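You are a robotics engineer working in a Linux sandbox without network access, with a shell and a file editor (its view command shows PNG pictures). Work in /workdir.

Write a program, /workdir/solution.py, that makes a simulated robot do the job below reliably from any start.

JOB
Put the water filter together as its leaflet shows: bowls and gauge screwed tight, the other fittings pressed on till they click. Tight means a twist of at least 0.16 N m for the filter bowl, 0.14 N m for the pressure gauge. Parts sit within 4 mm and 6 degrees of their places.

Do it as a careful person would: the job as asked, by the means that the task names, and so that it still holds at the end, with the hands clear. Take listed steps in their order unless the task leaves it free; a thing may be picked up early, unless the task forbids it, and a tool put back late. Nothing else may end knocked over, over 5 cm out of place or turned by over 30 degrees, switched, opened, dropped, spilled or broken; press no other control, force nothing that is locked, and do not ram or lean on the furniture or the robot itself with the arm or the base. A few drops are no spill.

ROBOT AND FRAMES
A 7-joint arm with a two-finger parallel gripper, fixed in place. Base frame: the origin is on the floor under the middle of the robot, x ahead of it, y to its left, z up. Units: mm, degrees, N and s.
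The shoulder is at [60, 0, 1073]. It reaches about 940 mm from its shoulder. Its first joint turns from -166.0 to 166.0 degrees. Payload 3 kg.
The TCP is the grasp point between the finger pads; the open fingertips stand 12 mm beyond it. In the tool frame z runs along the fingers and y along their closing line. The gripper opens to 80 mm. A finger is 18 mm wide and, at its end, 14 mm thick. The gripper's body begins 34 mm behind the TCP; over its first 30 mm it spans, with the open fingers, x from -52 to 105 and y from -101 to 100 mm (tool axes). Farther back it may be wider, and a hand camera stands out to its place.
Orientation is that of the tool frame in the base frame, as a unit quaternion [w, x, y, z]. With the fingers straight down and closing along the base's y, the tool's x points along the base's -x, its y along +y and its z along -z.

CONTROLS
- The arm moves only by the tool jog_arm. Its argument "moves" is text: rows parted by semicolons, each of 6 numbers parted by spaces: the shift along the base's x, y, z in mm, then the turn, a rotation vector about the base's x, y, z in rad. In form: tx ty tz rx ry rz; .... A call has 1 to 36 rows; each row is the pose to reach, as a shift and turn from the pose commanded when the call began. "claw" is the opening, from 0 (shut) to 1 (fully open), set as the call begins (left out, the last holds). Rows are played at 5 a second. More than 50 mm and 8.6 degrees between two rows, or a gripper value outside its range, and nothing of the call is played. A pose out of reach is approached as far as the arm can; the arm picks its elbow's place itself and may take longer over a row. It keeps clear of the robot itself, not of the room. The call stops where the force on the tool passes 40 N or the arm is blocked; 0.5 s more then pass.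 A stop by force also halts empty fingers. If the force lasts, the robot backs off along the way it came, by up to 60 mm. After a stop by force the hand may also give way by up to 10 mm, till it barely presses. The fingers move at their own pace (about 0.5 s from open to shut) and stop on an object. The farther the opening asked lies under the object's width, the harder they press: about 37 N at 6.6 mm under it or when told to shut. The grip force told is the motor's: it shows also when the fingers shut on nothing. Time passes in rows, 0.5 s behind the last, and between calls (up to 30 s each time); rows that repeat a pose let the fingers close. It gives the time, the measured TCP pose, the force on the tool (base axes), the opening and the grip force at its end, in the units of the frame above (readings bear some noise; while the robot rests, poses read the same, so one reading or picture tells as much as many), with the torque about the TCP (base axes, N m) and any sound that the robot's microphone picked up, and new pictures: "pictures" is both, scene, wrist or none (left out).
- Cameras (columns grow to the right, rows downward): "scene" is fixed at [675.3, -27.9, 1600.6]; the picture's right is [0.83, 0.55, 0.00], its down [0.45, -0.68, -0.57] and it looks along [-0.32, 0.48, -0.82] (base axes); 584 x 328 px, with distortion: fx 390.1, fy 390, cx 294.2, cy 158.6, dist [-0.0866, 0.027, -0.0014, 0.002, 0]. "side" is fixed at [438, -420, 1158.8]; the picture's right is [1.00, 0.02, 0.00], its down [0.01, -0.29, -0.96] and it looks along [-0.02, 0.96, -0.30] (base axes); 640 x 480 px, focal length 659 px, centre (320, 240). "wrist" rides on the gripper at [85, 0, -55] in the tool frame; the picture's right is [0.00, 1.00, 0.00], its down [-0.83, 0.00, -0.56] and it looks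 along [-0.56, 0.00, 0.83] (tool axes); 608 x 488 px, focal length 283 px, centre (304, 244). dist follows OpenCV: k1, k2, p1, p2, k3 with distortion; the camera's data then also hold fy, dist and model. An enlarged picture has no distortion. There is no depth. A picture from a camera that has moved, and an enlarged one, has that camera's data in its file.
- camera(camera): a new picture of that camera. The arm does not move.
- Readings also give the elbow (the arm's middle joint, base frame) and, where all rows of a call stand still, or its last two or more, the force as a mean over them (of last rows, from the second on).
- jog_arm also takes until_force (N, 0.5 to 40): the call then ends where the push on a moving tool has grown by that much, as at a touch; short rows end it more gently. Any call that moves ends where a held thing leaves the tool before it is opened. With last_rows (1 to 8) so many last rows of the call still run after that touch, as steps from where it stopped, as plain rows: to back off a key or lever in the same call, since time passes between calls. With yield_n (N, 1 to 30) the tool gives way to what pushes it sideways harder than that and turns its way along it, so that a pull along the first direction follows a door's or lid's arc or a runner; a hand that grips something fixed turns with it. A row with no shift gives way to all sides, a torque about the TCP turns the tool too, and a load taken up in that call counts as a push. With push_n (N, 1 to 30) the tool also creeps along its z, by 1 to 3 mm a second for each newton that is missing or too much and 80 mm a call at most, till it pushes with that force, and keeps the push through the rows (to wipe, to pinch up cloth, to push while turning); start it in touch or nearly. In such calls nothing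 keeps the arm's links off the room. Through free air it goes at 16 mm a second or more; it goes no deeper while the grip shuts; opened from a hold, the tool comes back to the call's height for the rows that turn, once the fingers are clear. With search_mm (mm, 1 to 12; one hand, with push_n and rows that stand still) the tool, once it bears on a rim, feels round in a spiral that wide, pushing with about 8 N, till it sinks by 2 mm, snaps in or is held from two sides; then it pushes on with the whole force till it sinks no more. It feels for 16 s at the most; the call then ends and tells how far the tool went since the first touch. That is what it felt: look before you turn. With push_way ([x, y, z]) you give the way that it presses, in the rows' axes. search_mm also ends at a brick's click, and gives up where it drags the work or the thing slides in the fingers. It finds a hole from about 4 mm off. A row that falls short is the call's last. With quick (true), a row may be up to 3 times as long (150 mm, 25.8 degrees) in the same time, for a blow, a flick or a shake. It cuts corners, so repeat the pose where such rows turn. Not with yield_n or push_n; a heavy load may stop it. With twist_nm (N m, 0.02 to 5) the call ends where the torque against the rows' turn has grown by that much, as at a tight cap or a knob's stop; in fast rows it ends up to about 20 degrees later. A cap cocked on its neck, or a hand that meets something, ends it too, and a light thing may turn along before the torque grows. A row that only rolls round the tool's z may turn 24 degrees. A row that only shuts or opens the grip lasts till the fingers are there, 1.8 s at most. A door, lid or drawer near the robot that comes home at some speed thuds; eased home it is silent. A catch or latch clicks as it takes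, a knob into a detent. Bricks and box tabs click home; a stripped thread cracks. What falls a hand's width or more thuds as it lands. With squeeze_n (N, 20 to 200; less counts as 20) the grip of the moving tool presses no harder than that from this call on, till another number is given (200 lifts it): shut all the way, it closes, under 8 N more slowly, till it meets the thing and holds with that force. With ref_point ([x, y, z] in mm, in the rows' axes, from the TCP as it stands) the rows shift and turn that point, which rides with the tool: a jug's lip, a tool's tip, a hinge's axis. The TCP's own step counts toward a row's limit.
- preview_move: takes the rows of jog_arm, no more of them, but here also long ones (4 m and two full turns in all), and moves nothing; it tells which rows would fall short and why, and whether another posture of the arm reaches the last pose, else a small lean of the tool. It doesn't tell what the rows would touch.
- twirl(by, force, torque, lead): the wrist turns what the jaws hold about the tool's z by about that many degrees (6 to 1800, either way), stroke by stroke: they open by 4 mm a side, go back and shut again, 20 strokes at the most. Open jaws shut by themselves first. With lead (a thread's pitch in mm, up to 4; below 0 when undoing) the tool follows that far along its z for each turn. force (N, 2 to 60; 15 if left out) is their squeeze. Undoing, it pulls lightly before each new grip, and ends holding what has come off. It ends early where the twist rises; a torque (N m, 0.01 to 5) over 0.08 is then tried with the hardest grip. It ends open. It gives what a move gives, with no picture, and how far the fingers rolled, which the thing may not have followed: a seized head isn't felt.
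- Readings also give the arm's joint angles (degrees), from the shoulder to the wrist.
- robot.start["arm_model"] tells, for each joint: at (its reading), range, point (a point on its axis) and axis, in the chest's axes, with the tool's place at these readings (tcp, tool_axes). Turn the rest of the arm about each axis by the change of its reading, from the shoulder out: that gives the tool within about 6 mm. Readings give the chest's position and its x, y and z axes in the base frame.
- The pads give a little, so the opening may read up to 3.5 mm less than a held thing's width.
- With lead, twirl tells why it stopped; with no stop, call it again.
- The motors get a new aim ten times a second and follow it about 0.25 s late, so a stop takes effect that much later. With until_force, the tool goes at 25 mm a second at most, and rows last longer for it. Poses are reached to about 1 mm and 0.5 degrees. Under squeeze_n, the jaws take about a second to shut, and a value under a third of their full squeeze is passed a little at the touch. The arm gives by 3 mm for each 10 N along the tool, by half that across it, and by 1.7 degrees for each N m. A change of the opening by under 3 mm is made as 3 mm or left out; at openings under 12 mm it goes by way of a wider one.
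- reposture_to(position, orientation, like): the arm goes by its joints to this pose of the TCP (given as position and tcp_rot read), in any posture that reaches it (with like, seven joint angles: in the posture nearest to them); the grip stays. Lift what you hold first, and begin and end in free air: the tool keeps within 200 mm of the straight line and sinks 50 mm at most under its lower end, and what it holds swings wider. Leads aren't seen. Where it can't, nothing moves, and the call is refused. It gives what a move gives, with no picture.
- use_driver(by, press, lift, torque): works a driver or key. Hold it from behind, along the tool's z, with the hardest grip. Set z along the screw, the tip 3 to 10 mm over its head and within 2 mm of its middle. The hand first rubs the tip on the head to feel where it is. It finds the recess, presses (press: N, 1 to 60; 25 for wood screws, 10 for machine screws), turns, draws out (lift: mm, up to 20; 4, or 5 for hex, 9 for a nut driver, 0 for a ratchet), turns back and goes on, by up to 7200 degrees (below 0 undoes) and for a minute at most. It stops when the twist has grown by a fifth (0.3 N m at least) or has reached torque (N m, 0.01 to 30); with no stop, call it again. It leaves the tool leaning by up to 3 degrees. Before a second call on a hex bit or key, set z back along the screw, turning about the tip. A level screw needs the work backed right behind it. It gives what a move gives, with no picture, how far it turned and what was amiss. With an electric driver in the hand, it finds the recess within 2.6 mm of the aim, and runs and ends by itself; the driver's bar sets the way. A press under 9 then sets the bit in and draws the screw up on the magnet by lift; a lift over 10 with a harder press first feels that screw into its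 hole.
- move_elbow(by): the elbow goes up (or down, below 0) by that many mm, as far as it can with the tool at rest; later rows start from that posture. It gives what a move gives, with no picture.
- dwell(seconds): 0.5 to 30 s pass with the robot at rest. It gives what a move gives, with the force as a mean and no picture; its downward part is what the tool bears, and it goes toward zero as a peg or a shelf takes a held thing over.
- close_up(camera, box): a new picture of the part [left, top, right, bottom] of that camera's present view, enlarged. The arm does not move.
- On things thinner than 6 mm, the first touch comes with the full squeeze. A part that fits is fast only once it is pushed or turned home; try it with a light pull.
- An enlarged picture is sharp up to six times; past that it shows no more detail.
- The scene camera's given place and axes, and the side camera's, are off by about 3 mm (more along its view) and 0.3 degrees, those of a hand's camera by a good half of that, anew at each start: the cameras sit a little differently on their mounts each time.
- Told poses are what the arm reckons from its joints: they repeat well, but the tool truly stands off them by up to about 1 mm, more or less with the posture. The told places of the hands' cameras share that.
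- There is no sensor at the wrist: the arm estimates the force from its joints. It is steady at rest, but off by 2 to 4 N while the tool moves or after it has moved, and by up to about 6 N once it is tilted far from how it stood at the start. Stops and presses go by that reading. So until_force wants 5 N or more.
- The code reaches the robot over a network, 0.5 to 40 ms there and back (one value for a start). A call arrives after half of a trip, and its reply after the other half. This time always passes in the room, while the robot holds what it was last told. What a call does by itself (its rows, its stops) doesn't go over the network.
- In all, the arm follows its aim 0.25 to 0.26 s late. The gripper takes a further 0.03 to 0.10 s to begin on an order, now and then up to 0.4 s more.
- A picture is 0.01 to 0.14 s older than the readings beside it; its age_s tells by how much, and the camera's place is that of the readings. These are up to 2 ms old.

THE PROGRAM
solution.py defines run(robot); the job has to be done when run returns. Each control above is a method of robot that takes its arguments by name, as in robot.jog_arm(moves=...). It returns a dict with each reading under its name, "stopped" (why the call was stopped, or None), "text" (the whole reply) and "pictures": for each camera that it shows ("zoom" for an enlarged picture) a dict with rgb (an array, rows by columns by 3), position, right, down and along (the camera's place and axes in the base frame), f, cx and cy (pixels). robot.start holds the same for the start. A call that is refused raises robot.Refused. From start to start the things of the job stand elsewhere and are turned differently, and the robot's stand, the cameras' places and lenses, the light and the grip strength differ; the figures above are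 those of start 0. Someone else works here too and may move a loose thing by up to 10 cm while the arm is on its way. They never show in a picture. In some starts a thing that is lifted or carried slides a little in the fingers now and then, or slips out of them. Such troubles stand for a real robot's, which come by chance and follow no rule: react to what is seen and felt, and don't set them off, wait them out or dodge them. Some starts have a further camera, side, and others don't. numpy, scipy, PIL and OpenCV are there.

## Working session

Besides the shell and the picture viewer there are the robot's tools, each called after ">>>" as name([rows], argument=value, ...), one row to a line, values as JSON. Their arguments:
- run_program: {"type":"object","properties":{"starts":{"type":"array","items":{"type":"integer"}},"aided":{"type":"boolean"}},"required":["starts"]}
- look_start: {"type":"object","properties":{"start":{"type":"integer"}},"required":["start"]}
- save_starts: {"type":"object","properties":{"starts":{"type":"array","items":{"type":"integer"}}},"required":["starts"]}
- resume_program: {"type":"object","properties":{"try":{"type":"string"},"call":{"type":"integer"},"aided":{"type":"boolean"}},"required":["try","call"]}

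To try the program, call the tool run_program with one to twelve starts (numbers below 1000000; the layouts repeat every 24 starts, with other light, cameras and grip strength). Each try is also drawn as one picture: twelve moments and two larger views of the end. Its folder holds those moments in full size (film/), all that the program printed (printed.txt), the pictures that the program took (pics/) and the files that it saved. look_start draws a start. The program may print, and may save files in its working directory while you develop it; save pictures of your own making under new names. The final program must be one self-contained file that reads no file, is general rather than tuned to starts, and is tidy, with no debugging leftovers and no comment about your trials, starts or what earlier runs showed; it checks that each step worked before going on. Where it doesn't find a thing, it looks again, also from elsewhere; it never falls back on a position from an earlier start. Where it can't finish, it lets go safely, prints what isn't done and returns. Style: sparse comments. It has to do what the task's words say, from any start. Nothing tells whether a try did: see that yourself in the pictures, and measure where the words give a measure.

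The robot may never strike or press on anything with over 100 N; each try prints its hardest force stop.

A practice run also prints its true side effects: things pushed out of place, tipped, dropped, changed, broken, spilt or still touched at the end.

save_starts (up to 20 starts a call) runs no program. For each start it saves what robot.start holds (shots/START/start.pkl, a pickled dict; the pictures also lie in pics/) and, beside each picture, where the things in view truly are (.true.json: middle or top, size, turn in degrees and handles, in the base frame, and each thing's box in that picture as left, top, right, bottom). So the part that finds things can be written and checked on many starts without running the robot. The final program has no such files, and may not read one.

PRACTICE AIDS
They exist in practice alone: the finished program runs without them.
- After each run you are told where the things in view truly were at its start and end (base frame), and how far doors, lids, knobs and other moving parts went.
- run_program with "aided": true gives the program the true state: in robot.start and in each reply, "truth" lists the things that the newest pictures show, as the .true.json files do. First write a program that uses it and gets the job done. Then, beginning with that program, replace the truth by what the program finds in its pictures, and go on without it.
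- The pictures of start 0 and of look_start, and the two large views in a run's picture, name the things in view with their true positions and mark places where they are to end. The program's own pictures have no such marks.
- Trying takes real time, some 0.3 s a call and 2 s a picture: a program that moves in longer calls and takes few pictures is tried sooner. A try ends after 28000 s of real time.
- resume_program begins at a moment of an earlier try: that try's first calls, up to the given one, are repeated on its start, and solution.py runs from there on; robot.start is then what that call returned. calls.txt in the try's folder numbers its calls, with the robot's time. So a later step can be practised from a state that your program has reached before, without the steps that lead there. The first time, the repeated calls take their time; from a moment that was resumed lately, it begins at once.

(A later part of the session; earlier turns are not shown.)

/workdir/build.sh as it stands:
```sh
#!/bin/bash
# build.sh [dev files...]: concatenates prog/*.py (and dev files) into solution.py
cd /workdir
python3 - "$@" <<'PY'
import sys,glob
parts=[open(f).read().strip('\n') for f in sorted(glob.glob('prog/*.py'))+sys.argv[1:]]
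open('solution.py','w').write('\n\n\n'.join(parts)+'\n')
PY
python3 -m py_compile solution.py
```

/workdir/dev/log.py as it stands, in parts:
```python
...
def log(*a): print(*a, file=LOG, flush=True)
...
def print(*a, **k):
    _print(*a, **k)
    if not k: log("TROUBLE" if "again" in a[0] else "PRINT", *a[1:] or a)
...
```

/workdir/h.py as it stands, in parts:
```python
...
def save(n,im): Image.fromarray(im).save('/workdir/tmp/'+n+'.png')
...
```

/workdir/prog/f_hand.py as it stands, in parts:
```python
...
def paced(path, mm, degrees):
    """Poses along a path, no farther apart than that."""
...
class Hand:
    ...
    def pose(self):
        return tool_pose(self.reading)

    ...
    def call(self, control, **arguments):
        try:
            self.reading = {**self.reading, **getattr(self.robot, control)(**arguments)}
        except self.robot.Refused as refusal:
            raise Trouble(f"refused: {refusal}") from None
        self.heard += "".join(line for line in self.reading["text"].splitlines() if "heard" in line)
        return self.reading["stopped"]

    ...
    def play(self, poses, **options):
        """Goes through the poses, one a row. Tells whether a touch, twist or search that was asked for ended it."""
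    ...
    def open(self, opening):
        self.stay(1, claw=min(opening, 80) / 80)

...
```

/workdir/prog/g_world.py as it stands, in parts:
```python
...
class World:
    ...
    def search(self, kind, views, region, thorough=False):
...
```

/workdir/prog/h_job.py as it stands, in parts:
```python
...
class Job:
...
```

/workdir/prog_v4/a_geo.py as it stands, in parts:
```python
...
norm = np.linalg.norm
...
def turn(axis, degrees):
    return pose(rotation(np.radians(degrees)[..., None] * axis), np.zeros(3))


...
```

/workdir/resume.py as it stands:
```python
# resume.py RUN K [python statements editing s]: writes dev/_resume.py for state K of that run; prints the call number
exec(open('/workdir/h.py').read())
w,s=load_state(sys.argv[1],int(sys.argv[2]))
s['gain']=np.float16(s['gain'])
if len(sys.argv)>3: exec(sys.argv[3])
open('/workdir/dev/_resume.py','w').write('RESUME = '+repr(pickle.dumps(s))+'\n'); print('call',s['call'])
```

```bash
cd /workdir && cat > t43.py <<'E'
import glob,re,sys,numpy as np
np.set_printoptions(precision=1,suppress=True,linewidth=160)
def P(l):
    m=re.search(r'#(\d+) t\S+ n(\d+) (\{.*?\}) p\[(.*?)\] F\[(.*?)\] Tz(\S+) w(\S+)',l)
    return m and dict(c=int(m[1]),n=int(m[2]),o=m[3],p=np.array(eval(m[4])),F=np.array(eval(m[5])),w=float(m[7]),l=l)
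tot=0;nb=0;allF=[]
for f in sorted(glob.glob('runs/*/log.txt')):
    if int(f[5:8])<int(sys.argv[1]): continue
    cur=None; blocks=[]
    for l in open(f):
        if l.startswith('screw filter bowl'): cur=[]; blocks.append(cur)
        elif l[0]=='[': cur=None
        elif cur is not None and P(l): cur.append(P(l))
    for b in blocks:
        nb+=1; out=[]; k=0
        for i,r in enumerate(b):
            if 'twist' in r['o'] and i+2<len(b):
                k+=1; tot+=1; op=b[i+1]; rock=b[i+2]['n']==1 and 'claw' in b[i+2]['o']; ret=b[i+5] if rock and i+5<len(b) else b[i+2]
                a,c=np.hypot(*op['F'][:2]),np.hypot(*ret['F'][:2]); allF.append((a,c,rock))
                if rock or c>4.5: out.append(f"k{k}#{op['c']} shut{np.hypot(*b[i-1]['F'][:2]):.0f} tw{np.hypot(*r['F'][:2]):.0f} op{a:.1f}/w{op['w']}"+(f" ROCK>{np.hypot(*b[i+4]['F'][:2]):.1f}" if rock else '')+f" ret{c:.0f}")
        if out: print(f[5:-8],f"z{b[3]['p'][2]:.0f}",' | '.join(out[:4]))
print(nb,tot); a=np.array(allF); print(np.percentile(a[:,:2],[50,90,97,99],axis=0))
E
python3 t43.py 28
```

```text
028_start50 z891 k6#169 shut2 tw3 op1.9/w56.1 ROCK>1.7 ret2
028_start50 z891 k7#243 shut2 tw3 op1.9/w56.1 ROCK>1.6 ret2
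028_start50 z892 k7#314 shut2 tw2 op0.8/w56.4 ROCK>4.0 ret2
028_start63 z892 k6#166 shut0 tw4 op6.4/w56.4 ROCK>1.2 ret2
028_start63 z892 k6#217 shut2 tw6 op4.3/w55.7 ROCK>0.6 ret2
028_start63 z892 k7#272 shut1 tw2 op1.4/w55.7 ROCK>1.5 ret2
028_start67 z892 k6#151 shut4 tw6 op6.1/w56.1 ROCK>5.5 ret0
028_start67 z892 k7#206 shut1 tw1 op1.5/w55.4 ROCK>1.3 ret1
028_start67 z892 k6#273 shut4 tw3 op3.5/w56.4 ROCK>3.2 ret0
028_start68 z892 k6#206 shut2 tw2 op1.8/w55.9 ROCK>1.9 ret3
028_start68 z892 k7#276 shut2 tw2 op4.4/w55.5 ROCK>1.4 ret2
028_start68 z891 k6#343 shut3 tw3 op1.7/w56.2 ROCK>1.6 ret1
028_start70 z893 k6#173 shut3 tw2 op1.9/w56.2 ROCK>3.4 ret1
028_start70 z892 k7#246 shut5 tw1 op1.6/w56.2 ROCK>0.9 ret1
028_start70 z892 k7#320 shut4 tw4 op0.4/w55.7 ROCK>5.0 ret1
030_start72 z892 k6#213 shut5 tw3 op2.7/w55.9 ROCK>4.5 ret1
030_start72 z891 k7#306 shut1 tw2 op1.8/w55.7 ROCK>0.6 ret0
030_start72 z891 k6#479 shut4 tw5 op6.4/w55.7 ROCK>5.4 ret2
030_start73 z892 k6#194 shut2 tw6 op2.1/w56.0 ROCK>5.0 ret1
030_start73 z892 k6#278 shut1 tw5 op5.3/w56.4 ROCK>0.4 ret1
030_start77 z892 k6#139 shut3 tw1 op1.7/w56.4 ROCK>1.3 ret2
030_start77 z892 k7#190 shut1 tw4 op1.4/w56.4 ROCK>2.1 ret1
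030_start77 z892 k7#257 shut0 tw1 op0.3/w55.4 ROCK>1.0 ret2
030_start78 z891 k6#218 shut6 tw4 op4.4/w56.5 ROCK>3.5 ret2 | k9#227 shut4 tw3 op4.4/w67.0 ROCK>3.3 ret3
030_start78 z892 k5#285 shut3 tw5 op4.9/w67.3 ROCK>5.7 ret2 | k6#292 shut2 tw4 op3.4/w56.5 ROCK>3.8 ret4 | k7#293 shut4 tw3 op4.4/w67.7 ROCK>3.9 ret3
030_start78 z892 k4#352 shut7 tw7 op3.3/w67.3 ret5 | k6#360 shut6 tw4 op5.3/w55.8 ROCK>2.4 ret2 | k7#361 shut4 tw5 op4.8/w66.6 ROCK>2.3 ret4
030_start80 z892 k6#171 shut2 tw3 op2.8/w56.2 ROCK>3.9 ret2
030_start80 z892 k6#239 shut1 tw4 op0.9/w56.2 ROCK>0.8 ret1
030_start80 z892 k6#347 shut2 tw2 op0.8/w56.5 ROCK>1.1 ret1
030_start81 z892 k6#258 shut1 tw1 op1.5/w56.6 ROCK>3.6 ret2
030_start81 z892 k6#437 shut2 tw2 op9.8/w55.9 ROCK>5.7 ret1
035_start76 z892 k6#209 shut3 tw6 op5.1/w56.2 ROCK>1.1 ret2
035_start76 z892 k7#292 shut1 tw1 op1.2/w56.3 ROCK>0.7 ret1
035_start83 z892 k1#391 shut3 tw5 op4.8/w67.2 ROCK>2.0 ret3 | k5#410 shut2 tw3 op1.8/w67.5 ret5 | k6#414 shut4 tw3 op3.2/w55.7 ROCK>2.6 ret3
035_start83 z893 k3#478 shut5 tw5 op4.3/w67.5 ROCK>4.1 ret1 | k6#493 shut4 tw8 op4.8/w56.3 ROCK>5.5 ret4
035_start83 z892 k1#552 shut3 tw9 op4.1/w67.5 ROCK>2.7 ret3 | k7#579 shut3 tw3 op1.2/w56.3 ROCK>1.8 ret2
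037_start85 z892 k6#163 shut2 tw11 op1.8/w55.9 ROCK>1.6 ret2
037_start85 z892 k7#242 shut1 tw5 op0.2/w56.5 ROCK>1.3 ret1
037_start85 z892 k6#314 shut6 tw8 op2.7/w56.5 ROCK>5.9 ret1
037_start86 z891 k6#188 shut1 tw7 op3.4/w56.0 ROCK>2.4 ret2
037_start86 z892 k6#260 shut1 tw8 op2.3/w56.5 ROCK>3.4 ret2
037_start86 z892 k6#334 shut1 tw6 op0.8/w56.2 ROCK>1.2 ret2
037_start88 z892 k6#184 shut3 tw3 op0.6/w56.4 ROCK>5.5 ret1
037_start88 z892 k7#261 shut0 tw2 op2.3/w55.4 ROCK>2.2 ret2
037_start88 z892 k7#315 shut1 tw7 op1.6/w55.6 ROCK>2.3 ret2
037_start89 z891 k6#163 shut3 tw5 op1.7/w55.6 ROCK>3.5 ret3
037_start89 z892 k6#235 shut2 tw8 op3.2/w55.6 ROCK>4.0 ret2
037_start89 z892 k6#310 shut1 tw3 op1.5/w56.1 ROCK>1.3 ret3
037_start90 z892 k6#140 shut4 tw3 op4.3/w56.2 ROCK>3.8 ret3
037_start90 z892 k7#197 shut1 tw4 op3.6/w55.7 ROCK>4.2 ret2
037_start90 z891 k6#271 shut3 tw5 op2.2/w56.2 ROCK>2.4 ret3
037_start93 z892 k6#162 shut1 tw8 op1.2/w56.6 ROCK>0.5 ret0
037_start93 z892 k7#238 shut2 tw3 op1.7/w56.2 ROCK>1.3 ret1
037_start93 z892 k6#310 shut4 tw4 op1.7/w55.9 ROCK>2.4 ret2
037_start95 z892 k6#140 shut3 tw8 op7.2/w56.1 ROCK>3.1 ret4
037_start95 z897 k12#219 shut0 tw3 op3.5/w56.0 ROCK>2.3 ret2
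037_start95 z892 k6#296 shut2 tw3 op1.0/w55.4 ROCK>1.0 ret2
039_start100 z892 k6#505 shut5 tw5 op4.0/w56.4 ROCK>2.4 ret4
039_start100 z892 k6#654 shut2 tw6 op3.8/w56.4 ROCK>0.7 ret1
039_start100 z892 k7#759 shut3 tw7 op1.4/w56.4 ROCK>4.1 ret2
039_start99 z951 k6#173 shut1 tw1 op0.7/w56.6 ROCK>1.4 ret1
039_start99 z891 k7#385 shut1 tw6 op2.4/w56.3 ROCK>4.6 ret2
039_start99 z892 k7#540 shut3 tw4 op0.9/w55.7 ROCK>2.4 ret2
044_start103 z892 k6#162 shut5 tw3 op1.2/w55.9 ROCK>3.8 ret1
044_start103 z892 k7#220 shut4 tw3 op1.4/w55.5 ROCK>0.7 ret1
044_start103 z892 k7#300 shut4 tw7 op3.4/w56.2 ROCK>4.5 ret3
044_start209 z892 k6#141 shut1 tw6 op8.1/w56.1 ROCK>2.6 ret1
044_start209 z892 k6#220 shut2 tw2 op0.9/w56.4 ROCK>2.4 ret3
044_start209 z892 k6#298 shut4 tw0 op2.2/w56.4 ROCK>3.5 ret1
044_start218 z892 k6#190 shut4 tw4 op2.5/w56.4 ROCK>1.5 ret1
044_start218 z892 k7#269 shut1 tw8 op0.3/w55.6 ROCK>1.8 ret0
044_start218 z892 k7#347 shut2 tw4 op1.7/w56.4 ROCK>0.9 ret1
044_start227 z893 k6#211 shut4 tw4 op3.4/w55.8 ROCK>1.5 ret2
044_start227 z892 k7#287 shut4 tw5 op2.8/w56.4 ROCK>3.2 ret3
044_start227 z892 k7#367 shut4 tw6 op0.9/w55.8 ROCK>3.3 ret3
044_start234 z892 k6#140 shut6 tw5 op1.3/w56.4 ROCK>2.5 ret1
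044_start234 z891 k7#193 shut4 tw7 op2.9/w55.8 ROCK>1.9 ret1
044_start234 z893 k7#269 shut11 tw7 op2.3/w55.4 ROCK>9.8 ret2 | k8#270 shut7 tw2 op1.3/w67.7 ret5
044_start239 z891 k6#177 shut1 tw5 op4.3/w55.5 ROCK>0.8 ret3
044_start239 z897 k12#255 shut0 tw4 op4.0/w56.2 ROCK>0.4 ret2
048_start106 z892 k6#139 shut1 tw2 op1.3/w56.1 ROCK>0.9 ret0
048_start106 z892 k1#195 shut4 tw6 op3.7/w66.3 ret7 | k2#199 shut2 tw7 op1.9/w66.3 ret21 | k3#203 shut8 tw15 op3.0/w66.3 ret16 | k4#207 shut7 tw6 op4.0/w66.3 ret5
048_start106 z892 k8#321 shut0 tw3 op3.3/w56.1 ROCK>0.4 ret1
048_start110 z891 k6#213 shut2 tw7 op1.4/w55.5 ROCK>0.9 ret1
048_start110 z892 k6#265 shut1 tw2 op3.4/w56.4 ROCK>1.0 ret1
048_start110 z892 k7#345 shut5 tw6 op0.8/w55.6 ROCK>7.6 ret2
048_start113 z892 k6#138 shut2 tw6 op3.1/w56.6 ROCK>1.0 ret2
048_start113 z892 k7#214 shut1 tw2 op1.7/w55.8 ROCK>1.3 ret1
048_start113 z892 k6#288 shut1 tw3 op4.1/w56.2 ROCK>1.1 ret3
048_start116 z892 k6#187 shut1 tw7 op1.1/w55.8 ROCK>2.9 ret1
048_start116 z892 k7#289 shut1 tw1 op0.4/w55.8 ROCK>0.9 ret0
048_start116 z892 k7#424 shut4 tw6 op0.8/w56.4 ROCK>2.8 ret2
048_start118 z892 k6#212 shut3 tw5 op4.0/w56.0 ROCK>3.8 ret4
048_start118 z891 k6#370 shut3 tw7 op3.5/w56.5 ROCK>3.5 ret3
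048_start208 z951 k6#166 shut2 tw7 op1.0/w56.5 ROCK>2.6 ret3
048_start208 z892 k6#239 shut1 tw1 op1.3/w55.8 ROCK>0.9 ret1
048_start208 z892 k7#316 shut4 tw8 op1.5/w55.5 ROCK>3.3 ret2
048_start211 z892 k6#163 shut2 tw6 op4.5/w56.0 ROCK>4.0 ret1
048_start211 z891 k7#220 shut1 tw6 op2.9/w55.5 ROCK>6.6 ret4
048_start211 z892 k7#299 shut2 tw6 op1.8/w55.5 ROCK>2.0 ret3
048_start222 z892 k6#184 shut1 tw3 op4.0/w55.6 ROCK>0.2 ret1
048_start222 z892 k6#262 shut2 tw6 op0.9/w56.4 ROCK>4.0 ret2
048_start222 z892 k7#339 shut2 tw4 op2.1/w56.4 ROCK>0.6 ret1
110 946
[[1.3 1.3]
 [2.7 2.6]
 [4.  3.3]
 [4.9 3.9]]
```

```bash
cd /workdir && grep -B1 "^screw filter bowl" runs/048_start106/log.txt | head -5; python3 resume.py 048_start106 $(grep -B1 "^screw filter bowl" runs/048_start106/log.txt | grep -o "^\[[0-9]*" | tr -d '[' | sed -n 2p) && cat > dev/x.py <<'E'
def run(robot):
    job = Job(robot); hand, world = job.hand, job.world
    hand.aim = hand.pose
    def state(tag):
        hand.call("camera", camera="wrist")
        t = min([t for t in hand.reading["truth"] if "bowl" in t["name"]], key=lambda t: norm(hand.pose[:2, 3] - t["centre"][:2]))
        print(tag, t["centre"], t["yaw"], t["tilt"], "F(tool)", hand.pose[:3, :3].T @ hand.reading["ft_force"], "w", hand.width, flush=True)
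    state("start")
    hand.play(list(hand.aim @ turn(Z, -np.arange(1, 5) * 7.5))); state("back 30")
    hand.play(list(hand.aim @ turn(Z, -np.arange(1, 10) * 7.5))); state("back 97")
    hand.open(62); state("open 62")
    hand.play(list(hand.aim @ turn(X, [1.5, 3, 3, 1.5, 0, -1.5, -3, -3, -1.5, 0, 0]))); state("rocked")
    hand.open(67); state("open 67")
    hand.play(list(hand.aim @ turn(Z, np.arange(1, 5) * 7.5))); state("forth 30")
    hand.open(75); state("open 75")
E
./build.sh dev/log.py dev/_resume.py dev/x.py
```

```text
[21] call 111 cpu 138
screw filter bowl
--
[28] call 187 cpu 160
screw filter bowl
call 187
```

>>> resume_program(try="048_start106", call=195, aided=true)

```text
start 106: the program ran to its end; ended at 453 s after 15 calls; force stops 0; side effects: wf bowl1 is still touched; picture: runs/049_start106/film.png
truly, at the start (base frame, mm): filter base middle [492.0, 476.0, 770.0], turned 47.0 degrees; cartridge seal middle [322.0, 641.0, 736.0], turned 65.0 degrees; sediment cartridge middle [143.0, 542.0, 777.0], turned -172.0 degrees; cartridge seal middle [480.0, 715.0, 736.0], turned -171.0 degrees; carbon cartridge middle [413.0, 773.0, 777.0], turned 147.0 degrees; cartridge seal middle [504.0, 317.0, 736.0], turned 36.0 degrees; ceramic cartridge middle [337.0, 749.0, 777.0], turned 20.0 degrees; filter bowl middle [758.0, 430.0, 758.0], turned -179.0 degrees; filter bowl middle [637.0, 440.0, 758.0], turned 46.0 degrees; filter bowl middle [613.0, 235.0, 758.0], turned 92.0 degrees; inlet elbow middle [361.0, 579.0, 740.0], turned 180.0 degrees; pressure gauge middle [281.0, 508.0, 744.0], turned -99.0 degrees; drain cap middle [411.0, 223.0, 740.0], turned 115.0 degrees; tap knob middle [663.0, 298.0, 742.0],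 turned 169.0 degrees; filter spout middle [489.0, 240.0, 815.0], turned -45.0 degrees; spout holder middle [486.0, 242.0, 743.0], turned -45.0 degrees
truly, at the end (base frame, mm): filter base middle [488.0, 474.0, 770.0], turned 49.0 degrees; cartridge seal middle [412.0, 427.0, 784.0], turned 53.0 degrees; sediment cartridge middle [413.0, 427.0, 837.0], turned -124.0 degrees; carbon cartridge middle [469.0, 491.0, 837.0], turned -120.0 degrees; cartridge seal middle [525.0, 555.0, 784.0], turned -129.0 degrees; ceramic cartridge middle [525.0, 555.0, 837.0], turned -21.0 degrees; filter bowl middle [758.0, 430.0, 758.0], turned -179.0 degrees; filter bowl middle [413.0, 427.0, 836.0], turned -42.0 degrees; filter bowl middle [469.0, 491.0, 828.0], turned -40.0 degrees; inlet elbow middle [361.0, 579.0, 740.0], turned 180.0 degrees; pressure gauge middle [281.0, 508.0, 744.0], turned -99.0 degrees; drain cap middle [411.0, 223.0, 740.0], turned 115.0 degrees; tap knob middle [663.0, 298.0, 742.0], turned 169.0 degrees; filter spout middle [489.0, 240.0, 815.0], turned -45.0 degrees; spout holder middle [486.0, 242.0, 743.0], turned -45.0 degrees; jar lid middle [173.0, 683.0, 738.0], turned 45.0 degrees
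start [410.0, 426.0, 835.0] -110.0 0 F(tool) [-0.2  3.8  1.8] w 66.3
back 30 [410.0, 426.0, 836.0] -80.0 0 F(tool) [ 3.5 -0.1 -2.4] w 66.6
back 97 [411.0, 428.0, 836.0] -13.0 0 F(tool) [10.9 12.1 -6.1] w 65.4
open 62 [410.0, 428.0, 836.0] -13.0 0 F(tool) [ 9.8  9.3 -5.6] w 61.5
rocked [410.0, 429.0, 836.0] -13.0 0 F(tool) [ 7.8 10.7 -4.8] w 61.2
open 67 [412.0, 429.0, 836.0] -13.0 0 F(tool) [0.8 3.6 0.8] w 66.6
forth 30 [412.0, 429.0, 836.0] -42.0 0 F(tool) [ 5.6  6.8 -2.6] w 66.3
open 75 [413.0, 427.0, 836.0] -42.0 0 F(tool) [5.2 5.  0.1] w 74.4
```

```bash
cd /workdir && ls runs/049_start106/pics | tr '\n' ' '; rm -f tmp/a.png; python3 - <<'E'
import glob,numpy as np
from PIL import Image
fs=sorted(f for f in glob.glob('/workdir/runs/049_start106/pics/*wrist.png'))[-8:]
ims=[np.array(Image.open(f).convert('RGB'))[230:488,104:504] for f in (fs[0],fs[1],fs[2],fs[4],fs[5],fs[7])]
Image.fromarray(np.vstack([np.hstack(ims[:3]),np.hstack(ims[3:])])).save('/workdir/tmp/a.png')
E
```

```text
231_wrist.json 231_wrist.png 233_wrist.json 233_wrist.png 235_wrist.json 235_wrist.png 238_wrist.json 238_wrist.png 240_wrist.json 240_wrist.png 242_wrist.json 242_wrist.png 244_wrist.json 244_wrist.png 246_wrist.json 246_wrist.png 
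```

View /workdir/tmp/a.png

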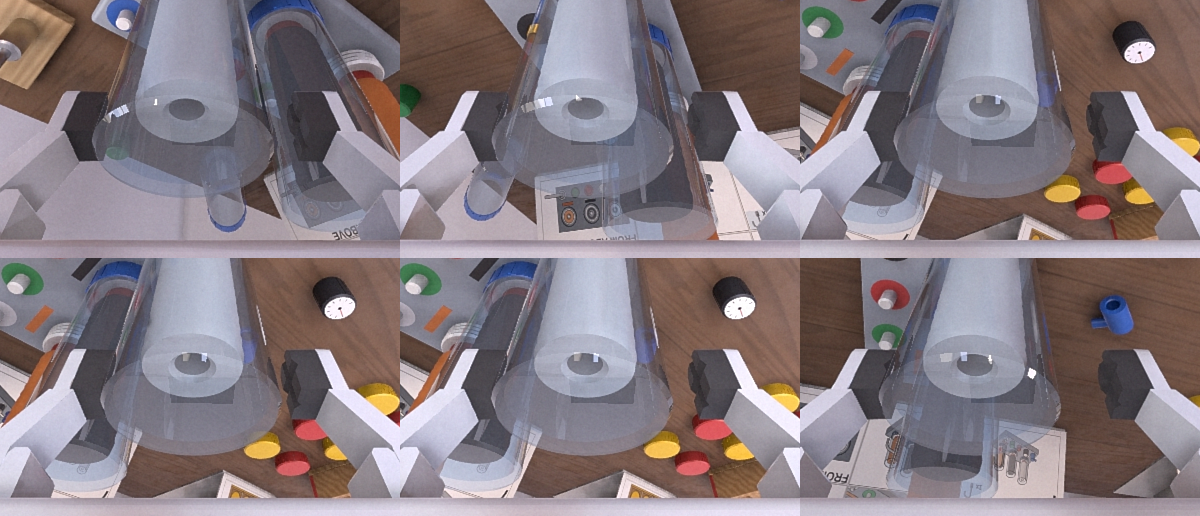

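```bash
cd /workdir && cat > dev/x.py <<'E'
def run(robot):
    job = Job(robot); hand, world = job.hand, job.world
    hand.aim = hand.pose
    def state(tag):
        hand.call("camera", camera="wrist")
        t = min([t for t in hand.reading["truth"] if "bowl" in t["name"]], key=lambda t: norm(hand.pose[:2, 3] - t["centre"][:2]))
        print(tag, t["centre"], t["yaw"], t["tilt"], "F", hand.pose[:3, :3].T @ hand.reading["ft_force"], "T", np.round(hand.pose[:3, :3].T @ hand.reading["wrist_torque"] * 10, 1), "w", hand.width, flush=True)
        return t["yaw"]
    home = hand.aim
    for a in (5, -5, 8, -8, 11, -11, 14, -14):
        hand.play(paced([home, home @ turn(X, a)], 5, 2)); y = state(f"rock {a}")
        hand.play(paced([hand.aim, home], 5, 2))
        hand.play(paced([home, home @ turn(Z, -7)], 5, 4)); y2 = state(" turned")
        hand.play(paced([hand.aim, home], 5, 4))
        if abs(y2 - y) < 3: break
E
./build.sh dev/log.py dev/_resume.py dev/x.py
```

```text
(no output)
```

>>> resume_program(try="048_start106", call=195, aided=true)

```text
start 106: the program ran to its end; ended at 476 s after 42 calls; force stops 0; side effects: none; picture: runs/050_start106/film.png
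truly, at the start (base frame, mm): filter base middle [492.0, 476.0, 770.0], turned 47.0 degrees; cartridge seal middle [322.0, 641.0, 736.0], turned 65.0 degrees; sediment cartridge middle [143.0, 542.0, 777.0], turned -172.0 degrees; cartridge seal middle [480.0, 715.0, 736.0], turned -171.0 degrees; carbon cartridge middle [413.0, 773.0, 777.0], turned 147.0 degrees; cartridge seal middle [504.0, 317.0, 736.0], turned 36.0 degrees; ceramic cartridge middle [337.0, 749.0, 777.0], turned 20.0 degrees; filter bowl middle [758.0, 430.0, 758.0], turned -179.0 degrees; filter bowl middle [637.0, 440.0, 758.0], turned 46.0 degrees; filter bowl middle [613.0, 235.0, 758.0], turned 92.0 degrees; inlet elbow middle [361.0, 579.0, 740.0], turned 180.0 degrees; pressure gauge middle [281.0, 508.0, 744.0], turned -99.0 degrees; drain cap middle [411.0, 223.0, 740.0], turned 115.0 degrees; tap knob middle [663.0, 298.0, 742.0], turned 169.0 degrees; filter spout middle [489.0, 240.0, 815.0], turned -45.0 degrees; spout holder middle [486.0, 242.0, 743.0], turned -45.0 degrees
truly, at the end (base frame, mm): filter base middle [482.0, 476.0, 770.0], turned 49.0 degrees; cartridge seal middle [406.0, 429.0, 784.0], turned 53.0 degrees; sediment cartridge middle [407.0, 429.0, 837.0], turned -124.0 degrees; cartridge seal middle [463.0, 493.0, 784.0], turned -108.0 degrees; carbon cartridge middle [462.0, 493.0, 837.0], turned -120.0 degrees; cartridge seal middle [518.0, 557.0, 784.0], turned -129.0 degrees; ceramic cartridge middle [518.0, 557.0, 837.0], turned -21.0 degrees; filter bowl middle [758.0, 430.0, 758.0], turned -179.0 degrees; filter bowl middle [407.0, 429.0, 835.0], turned -110.0 degrees; filter bowl middle [463.0, 493.0, 828.0], turned -40.0 degrees; inlet elbow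 middle [361.0, 579.0, 740.0], turned 180.0 degrees; pressure gauge middle [281.0, 508.0, 744.0], turned -99.0 degrees; drain cap middle [411.0, 223.0, 740.0], turned 115.0 degrees; tap knob middle [663.0, 298.0, 742.0], turned 169.0 degrees; filter spout middle [489.0, 240.0, 815.0], turned -45.0 degrees; spout holder middle [486.0, 242.0, 743.0], turned -45.0 degrees
rock 5 [410.0, 426.0, 835.0] -110.0 0 F [-4.8  4.5  6.7] T [-3.   1.   0.4] w 66.0
 turned [410.0, 426.0, 835.0] -103.0 0 F [-1.2  1.8  6.8] T [-2.3 -2.1  0.9] w 66.6
rock -5 [408.0, 425.0, 835.0] -110.0 0 F [-0.1  1.5  2.9] T [14.   1.1  0.4] w 66.6
 turned [408.0, 426.0, 835.0] -104.0 0 F [ 9.6 -7.  -2.2] T [ 4.  -2.   1.3] w 67.2
rock 8 [412.0, 426.0, 836.0] -110.0 0 F [ 2.9 -3.8  7. ] T [-3.8 -3.2  1.1] w 66.9
 turned [410.0, 427.0, 835.0] -103.0 0 F [-3.5  1.6  9.1] T [-2.9 -1.1  0.3] w 66.3
rock -8 [408.0, 426.0, 835.0] -110.0 0 F [-0.5 -1.4  0.9] T [26.7  0.4 -0.3] w 66.6
 turned [408.0, 426.0, 835.0] -103.0 0 F [ 8.9 -9.8 -4.7] T [ 5.2 -5.1  0.9] w 67.5
rock 11 [410.0, 428.0, 837.0] -110.0 1 F [ 6.5 -4.1  5. ] T [-1.1 -5.7  0.1] w 67.2
 turned [410.0, 426.0, 835.0] -103.0 0 F [ 4.7 -2.9  5.1] T [-0.6 -3.3  1.5] w 66.9
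rock -11 [413.0, 425.0, 838.0] -110.0 2 F [ 0.5 -0.1 -5.3] T [31.1  2.4  0.2] w 66.6
 turned [410.0, 427.0, 835.0] -103.0 0 F [-3.  -8.6 -7.2] T [ 6.2 -1.6  0.1] w 67.2
rock 14 [407.0, 429.0, 835.0] -110.0 0 F [-4.7 -0.5  5.4] T [-1.6 -1.  -1.1] w 66.6
 turned [407.0, 429.0, 835.0] -110.0 0 F [-1.2 -0.8  1.1] T [0.  2.1 0.2] w 66.6
```

```bash
cd /workdir && ls && cat build.sh && wc -l prog/*.py && cat tmp/bench_out.txt | tail -40
```

```text
__pycache__
an.py
bench.py
bench_make.py
build.sh
col.py
dev
e1.py
geo1.py
geo2.py
h.py
h2.py
hold.py
hs.py
hs2.py
ih.py
inc.py
lay.py
lg.sh
lk.py
m.py
mc.py
mc_make.py
mcv.py
mk.sh
mont.py
pd.py
pd2.py
pics
prog
prog_v1
prog_v2
prog_v3
prog_v4
ps.py
pt.py
pv.py
pv2.py
resume.py
runs
shots
sl.py
solution.py
src
st.py
start0
sub.py
t1.py
t10.py
t11.py
t12.py
t13.py
t14.py
t15.py
t16.py
t17.py
t18.py
t19.py
t2.py
t20.py
t21.py
t22.py
t23.py
t24.py
t25.py
t26.py
t27.py
t28.py
t29.py
t3.py
t30.py
t31.py
t32.py
t33.py
t34.py
t35.py
t36.py
t37.py
t38.py
t39.py
t4.py
t40.py
t41.py
t42.py
t43.py
t5.py
t6.py
t7.py
t8.py
t9.py
tmp
tr.sh
v.sh
vt.py
why.py
wv.py
#!/bin/bash
# build.sh [dev files...]: concatenates prog/*.py (and dev files) into solution.py
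cd /workdir
python3 - "$@" <<'PY'
import sys,glob
parts=[open(f).read().strip('\n') for f in sorted(glob.glob('prog/*.py'))+sys.argv[1:]]
open('solution.py','w').write('\n\n\n'.join(parts)+'\n')
PY
python3 -m py_compile solution.py
  153 prog/a_geo.py
  210 prog/b_things.py
  363 prog/c_vision.py
   58 prog/d_arm.py
  202 prog/e_plan.py
  147 prog/f_hand.py
  285 prog/g_world.py
  327 prog/h_job.py
 1745 total
GAUGE 27.8s miss [] | true 59:0.58 57:0.60 83:0.61 227:0.61 med 0.70 | false 218:0.52 82:0.39 60:0.37 78:0.36 med 0.27
BOWL 15.7s miss [] | true 79:0.57 58:0.59 51:0.60 103:0.60 med 0.69 | false 76:0.31 100:0.31 84:0.29 52:0.29 med 0.00
ELBOW 22.5s miss ['49', '57', '70'] | true 57:0.43 70:0.50 80:0.66 49:0.74 med 0.92 | false 85:0.01 93:0.01 84:0.00 68:0.00 med 0.00
CERAMIC 9.1s miss [] | true 103:0.60 84:0.64 60:0.71 85:0.72 med 0.94 | false 89:0.60 54:0.48 234:0.47 99:0.47 med 0.12
CARBON 9.9s miss [] | true 67:0.63 52:0.63 63:0.65 85:0.67 med 0.83 | false 68:0.38 55:0.37 208:0.36 80:0.35 med 0.28
```

```bash
cd /workdir && cat prog/a_geo.py prog/b_things.py
```

```text
"""Puts the water filter together, finding everything with the wrist camera.

Lengths are in mm. A pose is a 4x4 matrix; a part's frame lies in the middle of
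its open end, with z along its axis.
"""
from contextlib import suppress
from dataclasses import dataclass, field, replace
from functools import cached_property
from itertools import product

import cv2
import numpy as np
from scipy.ndimage import maximum_filter1d
from scipy.spatial.transform import Rotation, Slerp

TABLE = 730.0
X, Y, Z = np.eye(3)
inv = np.linalg.inv
norm = np.linalg.norm


class Trouble(Exception):
    """Something went otherwise than planned."""


class FellShort(Trouble):
    """The arm's joints didn't allow a move."""


# ---------------------------------------------------------------- geometry

def unit(v):
    return v / (norm(v, axis=-1, keepdims=True) + 1e-12)


def rotation(vector):
    return Rotation.from_rotvec(vector).as_matrix()


def rotvec(R):
    return Rotation.from_matrix(R).as_rotvec()


def pose(R, p):
    R, p = np.asarray(R, float), np.asarray(p, float)
    T = np.zeros(np.broadcast_shapes(R.shape[:-2], p.shape[:-1]) + (4, 4))
    T[..., :3, :3], T[..., :3, 3], T[..., 3, 3] = R, p, 1
    return T


def shift(x=0.0, y=0.0, z=0.0):
    return pose(np.eye(3), np.stack(np.broadcast_arrays(x, y, z), -1))


def turn(axis, degrees):
    return pose(rotation(np.radians(degrees)[..., None] * axis), np.zeros(3))


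def apply(T, points):
    return np.asarray(points, float) @ np.swapaxes(T[..., :3, :3], -1, -2) + (
        T[:3, 3] if T.ndim == 2 else T[..., None, :3, 3])


def angle(a, b):
    return np.degrees(np.arccos(np.clip(np.sum(unit(a) * unit(b), -1), -1, 1)))


def heading(v):
    return np.degrees(np.arctan2(v[1], v[0]))


def apart(A, B):
    """The distance and the angle between poses."""
    return (norm(A[..., :3, 3] - B[..., :3, 3], axis=-1),
            np.degrees(norm(rotvec(A[..., :3, :3] @ np.swapaxes(B[..., :3, :3], -1, -2)), axis=-1)))


def tool_pose(reading):
    w, x, y, z = reading["tcp_rot"]
    return pose(Rotation.from_quat([x, y, z, w]).as_matrix(), reading["position"])


DOWN = turn(Y, 180)


@dataclass(eq=False)
class Solid:
    """A box, or a cylinder along its z."""
    frame: np.ndarray
    half: np.ndarray
    is_round: bool = False
    colour: str = None
    rims: bool = True

    def moved(self, T):
        return Solid(T @ self.frame, self.half, self.is_round, self.colour, self.rims)

    def entry(self, origins, ways):
        """How far along each ray the solid begins; inf for a miss."""
        R = inv(self.frame[:3, :3]).T
        o, d = (origins - self.frame[:3, 3]) @ R / self.half, ways @ R / self.half + 1e-12
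        o, d = np.broadcast_arrays(o, d)
        near, far = (-np.sign(d) - o) / d, (np.sign(d) - o) / d
        if self.is_round:
            a, b, c = ((u[..., :2] * v[..., :2]).sum(-1) for u, v in ((d, d), (o, d), (o, o)))
            square = b * b - a * (c - 1)
            root = np.sqrt(np.abs(square)) * np.sign(square)
            near[..., :2], far[..., :2] = ((-b - root) / a)[..., None], ((-b + root) / a)[..., None]
        near, far = near.max(-1), far.min(-1)
        return np.where((near < far) & (far > 0), near, np.inf)

    def surface(self, step):
        sides = [np.linspace(-1, 1, int(2 * h / step) + 2) for h in self.half]
        grid = np.stack(np.meshgrid(*sides), -1).reshape(-1, 3)
        grid = grid[np.abs(grid).max(1) > 0.999]
        if self.is_round:
            grid[:, :2] = unit(grid[:, :2]) * np.abs(grid[:, :2]).max(1, keepdims=True)
        return apply(self.frame, grid * self.half)


def rod(radius, start, end, colour=None, rims=True):
    start, end = np.array(start, float), np.array(end, float)
    z = unit(end - start)
    x = unit(np.cross(z, X if abs(z[1]) > 0.9 else Y))
    frame = pose(np.stack([x, np.cross(z, x), z], 1), (start + end) / 2)
    return Solid(frame, np.array([radius, radius, norm(end - start) / 2]), True, colour, rims)


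def post(radius, low, high, colour=None, x=0, y=0):
    return rod(radius, (x, y, low), (x, y, high), colour)


def block(low, high):
    low, high = np.array(low, float), np.array(high, float)
    return Solid(shift(*(low + high) / 2), np.abs(high - low) / 2)


def skin(solids, step):
    """Points on the outside of the solids."""
    points = np.concatenate([solid.surface(step) for solid in solids])
    for solid in solids:
        depth = solid.half * ([0.7, 0.7, 1] if solid.is_round else 1) - np.abs(apply(inv(solid.frame), points))
        points = points[depth.min(1) < 1]
    return points[np.unique(np.round(points / step * 2), axis=0, return_index=True)[1]]


def border(block_, colour):
    """The edges of a block's top, each as start, end, outward way and the colour inside."""
    corners = apply(block_.frame, block_.half * [(-1, -1, 1), (1, -1, 1), (1, 1, 1), (-1, 1, 1)])
    return [(a, b, unit(np.cross(b - a, block_.frame[:3, 2])), colour)
            for a, b in zip(corners, np.roll(corners, -1, 0))]


# ---------------------------------------------------------------- the things

@dataclass(eq=False)
class Kind:
    """A thing's shape. It is spotted by its marks, foremost the first, or by `upright` ones if it has such."""
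    name: str
    marks: list
    details: list = field(default_factory=list)
    rests: list = field(default_factory=lambda: [UPRIGHT])
    edges: list = field(default_factory=list)
    count: int = 1
    is_round: bool = False
    reversible: bool = False
    slack: float = 3.0
    sure: float = 0.5
    headings: int = 24
    grips: list = field(default_factory=list)
    upright: list = None

    @property
    def solids(self):
        return self.marks + self.details

    def looks(self, T):
        """The marks and the details as they show in this pose."""
        return (self.upright, []) if self.upright and T[2, 2] > 0.9 else (self.marks, self.details)

    @cached_property
    def middle(self):
        spans = [apply(solid.frame, [-solid.half, solid.half]) for solid in self.solids]
        return (np.min(spans, (0, 1)) + np.max(spans, (0, 1))) / 2

    @property
    def is_squat(self):
        return self.middle[2] < 20

    @cached_property
    def skin(self):
        return skin(self.solids, 8)

    @cached_property
    def perches(self):
        """Poses at rest on top of other things."""
        lifts = (16, 32, 48, 60, 95, 132, 160) if self.is_squat else (16, 32, 48)
        return [shift(z=lift) @ rest for rest in self.rests for lift in lifts]

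    @cached_property
    def tumbles(self):
        """Poses at any tilt, as when leaning on other things."""
        tilts = range(0, 91 if self.reversible else 181, 30 if self.is_squat or not self.is_round else 15)
        tilted = [turn(Y, tilt) @ turn(Z, spin) for tilt in tilts
                  for spin in ((0,) if self.is_round or tilt % 180 == 0 else (0, 90, 180, 270))]
        return [shift(z=lift - apply(T, self.skin)[:, 2].min()) @ T for T in tilted for lift in (0, 16, 32, 48)]

    @cached_property
    def symmetries(self):
        if not self.is_round:
            return UPRIGHT[None]
        spins = turn(Z, np.arange(24) * 15)
        flip = shift(*2 * self.middle) @ DOWN
        return np.concatenate([spins, flip @ spins]) if self.reversible else spins


@dataclass(eq=False)
class Grip:
    """A spot to close the fingers on, along the frame's y. They may close by `give` under its width."""
    frame: np.ndarray
    width: float
    cost: float = 0.0
    exact: bool = True
    give: float = 6.0


@dataclass(eq=False)
class Thing:
    kind: Kind
    pose: np.ndarray
    seat: "Seat" = None
    turned: float = 0.0
    doubts: int = 0

    @property
    def solids(self):
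        return [solid.moved(self.pose) for solid in self.kind.solids]

    @property
    def middle(self):
        return apply(self.pose, self.kind.middle)

    def trouble(self, what):
        self.doubts += 1
        return Trouble(f"the {self.kind.name} {what}")


UPRIGHT = np.eye(4)


def round_part(name, radius, height, marks, details, levels, count=1, reversible=False):
    rests = [UPRIGHT, shift(z=radius) @ turn(Y, 90)] + [shift(z=height) @ DOWN] * (not reversible)
    grips = [Grip(shift(z=level), 2 * radius, 0.4 * rank) for rank, level in enumerate(levels)]
    return Kind(name, marks, details, rests, count=count, is_round=True, reversible=reversible, grips=grips)


def cartridge(name, colour):
    return round_part(name, 19, 95, [post(19, 0, 95, colour)], [], (79, 85, 68, 48), reversible=True)


def fitting(name, radius, height, colour):
    details = [post(radius - 1.5, height - 1.5, height, colour), BORE]
    return round_part(name, radius, height, [post(radius, 0, height - 1.5, colour)], details,
                      (height - 8, height - 11, 5))


BORE = post(6.5, -0.2, 0.2, "dark")
SEAL = round_part("seal", 15, 12, [post(15, 0, 12, "red")], [], (11.5, 13.5, 6), count=3, reversible=True)
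SEDIMENT = cartridge("sediment cartridge", "white")
CARBON = cartridge("carbon cartridge", "black")
CERAMIC = cartridge("ceramic cartridge", "orange")
BOWL = round_part("filter bowl", 28.5, 132, [post(29, 0, 18, "blue"), post(28.2, 18, 132, "clear")], [],
                  (119, 124, 105, 66, 30, 10), count=3)
BOWL.upright = [post(28.2, 131, 132, "clear"), post(29, 0, 18, "bluish"), post(28.2, 18, 131)]
GAUGE = round_part("pressure gauge", 15, 28, [post(13, 27.8, 28.3, "white"), post(15, 0, 24, "black")],
                   [post(15.1, 24, 26.5), BORE], (17, 21, 14, 6))
KNOB = fitting("tap knob", 15, 24, "green")
CAP = fitting("drain cap", 11, 20, "red")
ELBOW = Kind("inlet elbow", [post(12, 0, 30.5, "blue"), rod(5, (11, 0, 24), (26, 0, 24), "blue")],
             [post(10.5, 30.5, 32, "blue")],
             [shift(z=12) @ turn(Y, 17) @ turn(X, side) for side in (90, -90)] + [UPRIGHT],
             grips=[Grip(turn(Z, skew) @ shift(7, 0, 21) @ turn(Z, side), 38, exact=not skew)
                    for skew in (0, 17, -17) for side in (90, -90)]
             + [Grip(shift(z=16) @ turn(X, side) @ turn(Z, flip), 32, 0.5, exact=False)
                for side in (90, -90) for flip in (0, 180)])
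ARCH = [(0, 0, 115), (3.4, 0, 128), (12.5, 0, 137), (25, 0, 140.5),
        (40, 0, 140.5), (52.5, 0, 137), (61.6, 0, 128), (65, 0, 115)]
SPOUT = Kind("spout",
             [post(12, 27.5, 28.5, "steel")] + [rod(5.2, a, b, "steel", rims=False) for a, b in zip(ARCH, ARCH[1:])],
             [post(12, 0, 27.5, "mirror"), rod(5.2, (0, 0, 28.5), ARCH[0], "mirror", rims=False),
              rod(5.2, ARCH[-1], (65, 0, 96), "mirror", rims=False)],
             [shift(z=11.5)] + [shift(z=12) @ turn(X, side) for side in (93, -93)],
             headings=72,
             grips=[Grip(shift(x, 0, level) @ turn(Z, way + side), 10.4, exact=not way)
                    for x, level, way in ((4, 125, 0), (0, 60, 90)) for side in (0, 180)])
HOLDER = Kind("spout holder", [], [block((-30, -33, 0), (85, 33, 11)), post(6, 11, 25)])

DECK, NECK, FRONT_ROW, BACK_ROW = 32.0, 48.0, -42.0, 26.0
STUBS = {"green": 52, "red": 0, "blue": -104, "black": -52, "white": 104}
POSTS = {"white": -85, "black": 0, "orange": 85}
BASE = Kind("filter base",
            [post(16.4, DECK, DECK + 0.5, colour, x, FRONT_ROW) for colour, x in STUBS.items()]
            + [post(24.25, DECK, NECK - 1.5, "white", x, BACK_ROW) for x in POSTS.values()],
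            [post(6.2, DECK, DECK + 14, None, x, FRONT_ROW) for x in STUBS.values()]
            + [post(6.5, DECK, 80, None, x, BACK_ROW) for x in POSTS.values()]
            + [block((-127, -67, 0), (127, 67, DECK))],
            edges=[edge for colour, x in POSTS.items()
                   for edge in border(block((x - 20, -16.2, DECK), (x + 20, -7.2, DECK + 0.5)), colour)],
            slack=6, sure=0.45, headings=90,
            grips=[Grip(shift(0, BACK_ROW, NECK - 1) @ turn(Z, side), 48.5) for side in (0, 180)])


@dataclass(eq=False)
class Seat:
    """A part's place on the base. It meets its post `lead_in` above that, its thread `thread` above."""
    kind: Kind
    place: np.ndarray
    lead_in: float
    thread: float = 0.0
    turns: float = 0.0
    clicks: bool = False


def front_seat(kind, colour, heading=0, **how):
    return Seat(kind, shift(STUBS[colour], FRONT_ROW, DECK) @ turn(Z, heading), 14, **how)


STEPS = [
    [Seat(SEAL, shift(x, BACK_ROW, NECK), 32) for x in POSTS.values()],
    [Seat(kind, shift(x, BACK_ROW, NECK + 12), 20) for kind, x in zip((SEDIMENT, CARBON, CERAMIC), POSTS.values())],
    [Seat(BOWL, shift(x, BACK_ROW, DECK), 16, thread=8, turns=2) for x in sorted(POSTS.values(), key=abs)],
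    [front_seat(GAUGE, "black", thread=6, turns=3)],
    [front_seat(CAP, "red", clicks=True)],
    [front_seat(KNOB, "green", clicks=True), front_seat(ELBOW, "blue", 180, clicks=True)],
    [front_seat(SPOUT, "white", clicks=True)],
]
SEATS = [seat for step in STEPS for seat in step]
PARTS = [CERAMIC, SEDIMENT, CARBON, BOWL, SEAL, KNOB, CAP, ELBOW, GAUGE, SPOUT]

LEAN = shift(z=5) @ turn(X, 61)
LEAFLET = Kind("leaflet", [Solid(LEAN @ shift(195, 12, -1), np.array([10, 10, 1]), colour="white")],
               [block((-210, 0, -3), (210, 297, 0)).moved(LEAN), block((-210, 20, 0), (210, 193, 25))],
               edges=[edge for k, edge in enumerate(border(block((-210, 0, -3), (210, 90, 0)).moved(LEAN), "white"))
                      if k != 2],
               count=2, slack=7, sure=0.65, headings=180)
LIDS = [Kind("jar lid", [post(27.5, 0, 16, colour)], count=8, is_round=True) for colour in ("red", "yellow")]


def fingers(opening):
    """Solids that cover the two fingers, in the tool's frame."""
    pad = block((-9, 0, -7), (9, 14, 12))
    shank = block((-10.5, -7, -12), (10.5, 7, 10)).moved(shift(y=13, z=-13) @ turn(X, 35))
    root = block((-11, 8, -34), (11, 27, -18))
    return [solid.moved(turn(Z, side) @ shift(y=opening / 2)) for side in (0, 180) for solid in (pad, shank, root)]


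PALM = block((-19, -100, -55), (19, 100, -36))
HAND = [block((-21, -102, -55), (21, 102, -34)), block((-26, -102, -78), (26, 102, -55)),
        block((-31, -96, -105), (31, 96, -78)), block((-52, -17, -82), (-29, 17, -40)),
        block((-15, -15, -12), (15, 15, 12)).moved(shift(93, 0, -66) @ turn(Y, -34)),
        rod(7, (30, 0, -93), (84, 0, -71)), post(45, -165, -105), block((-40, -90, -146), (40, -30, -106))]
```

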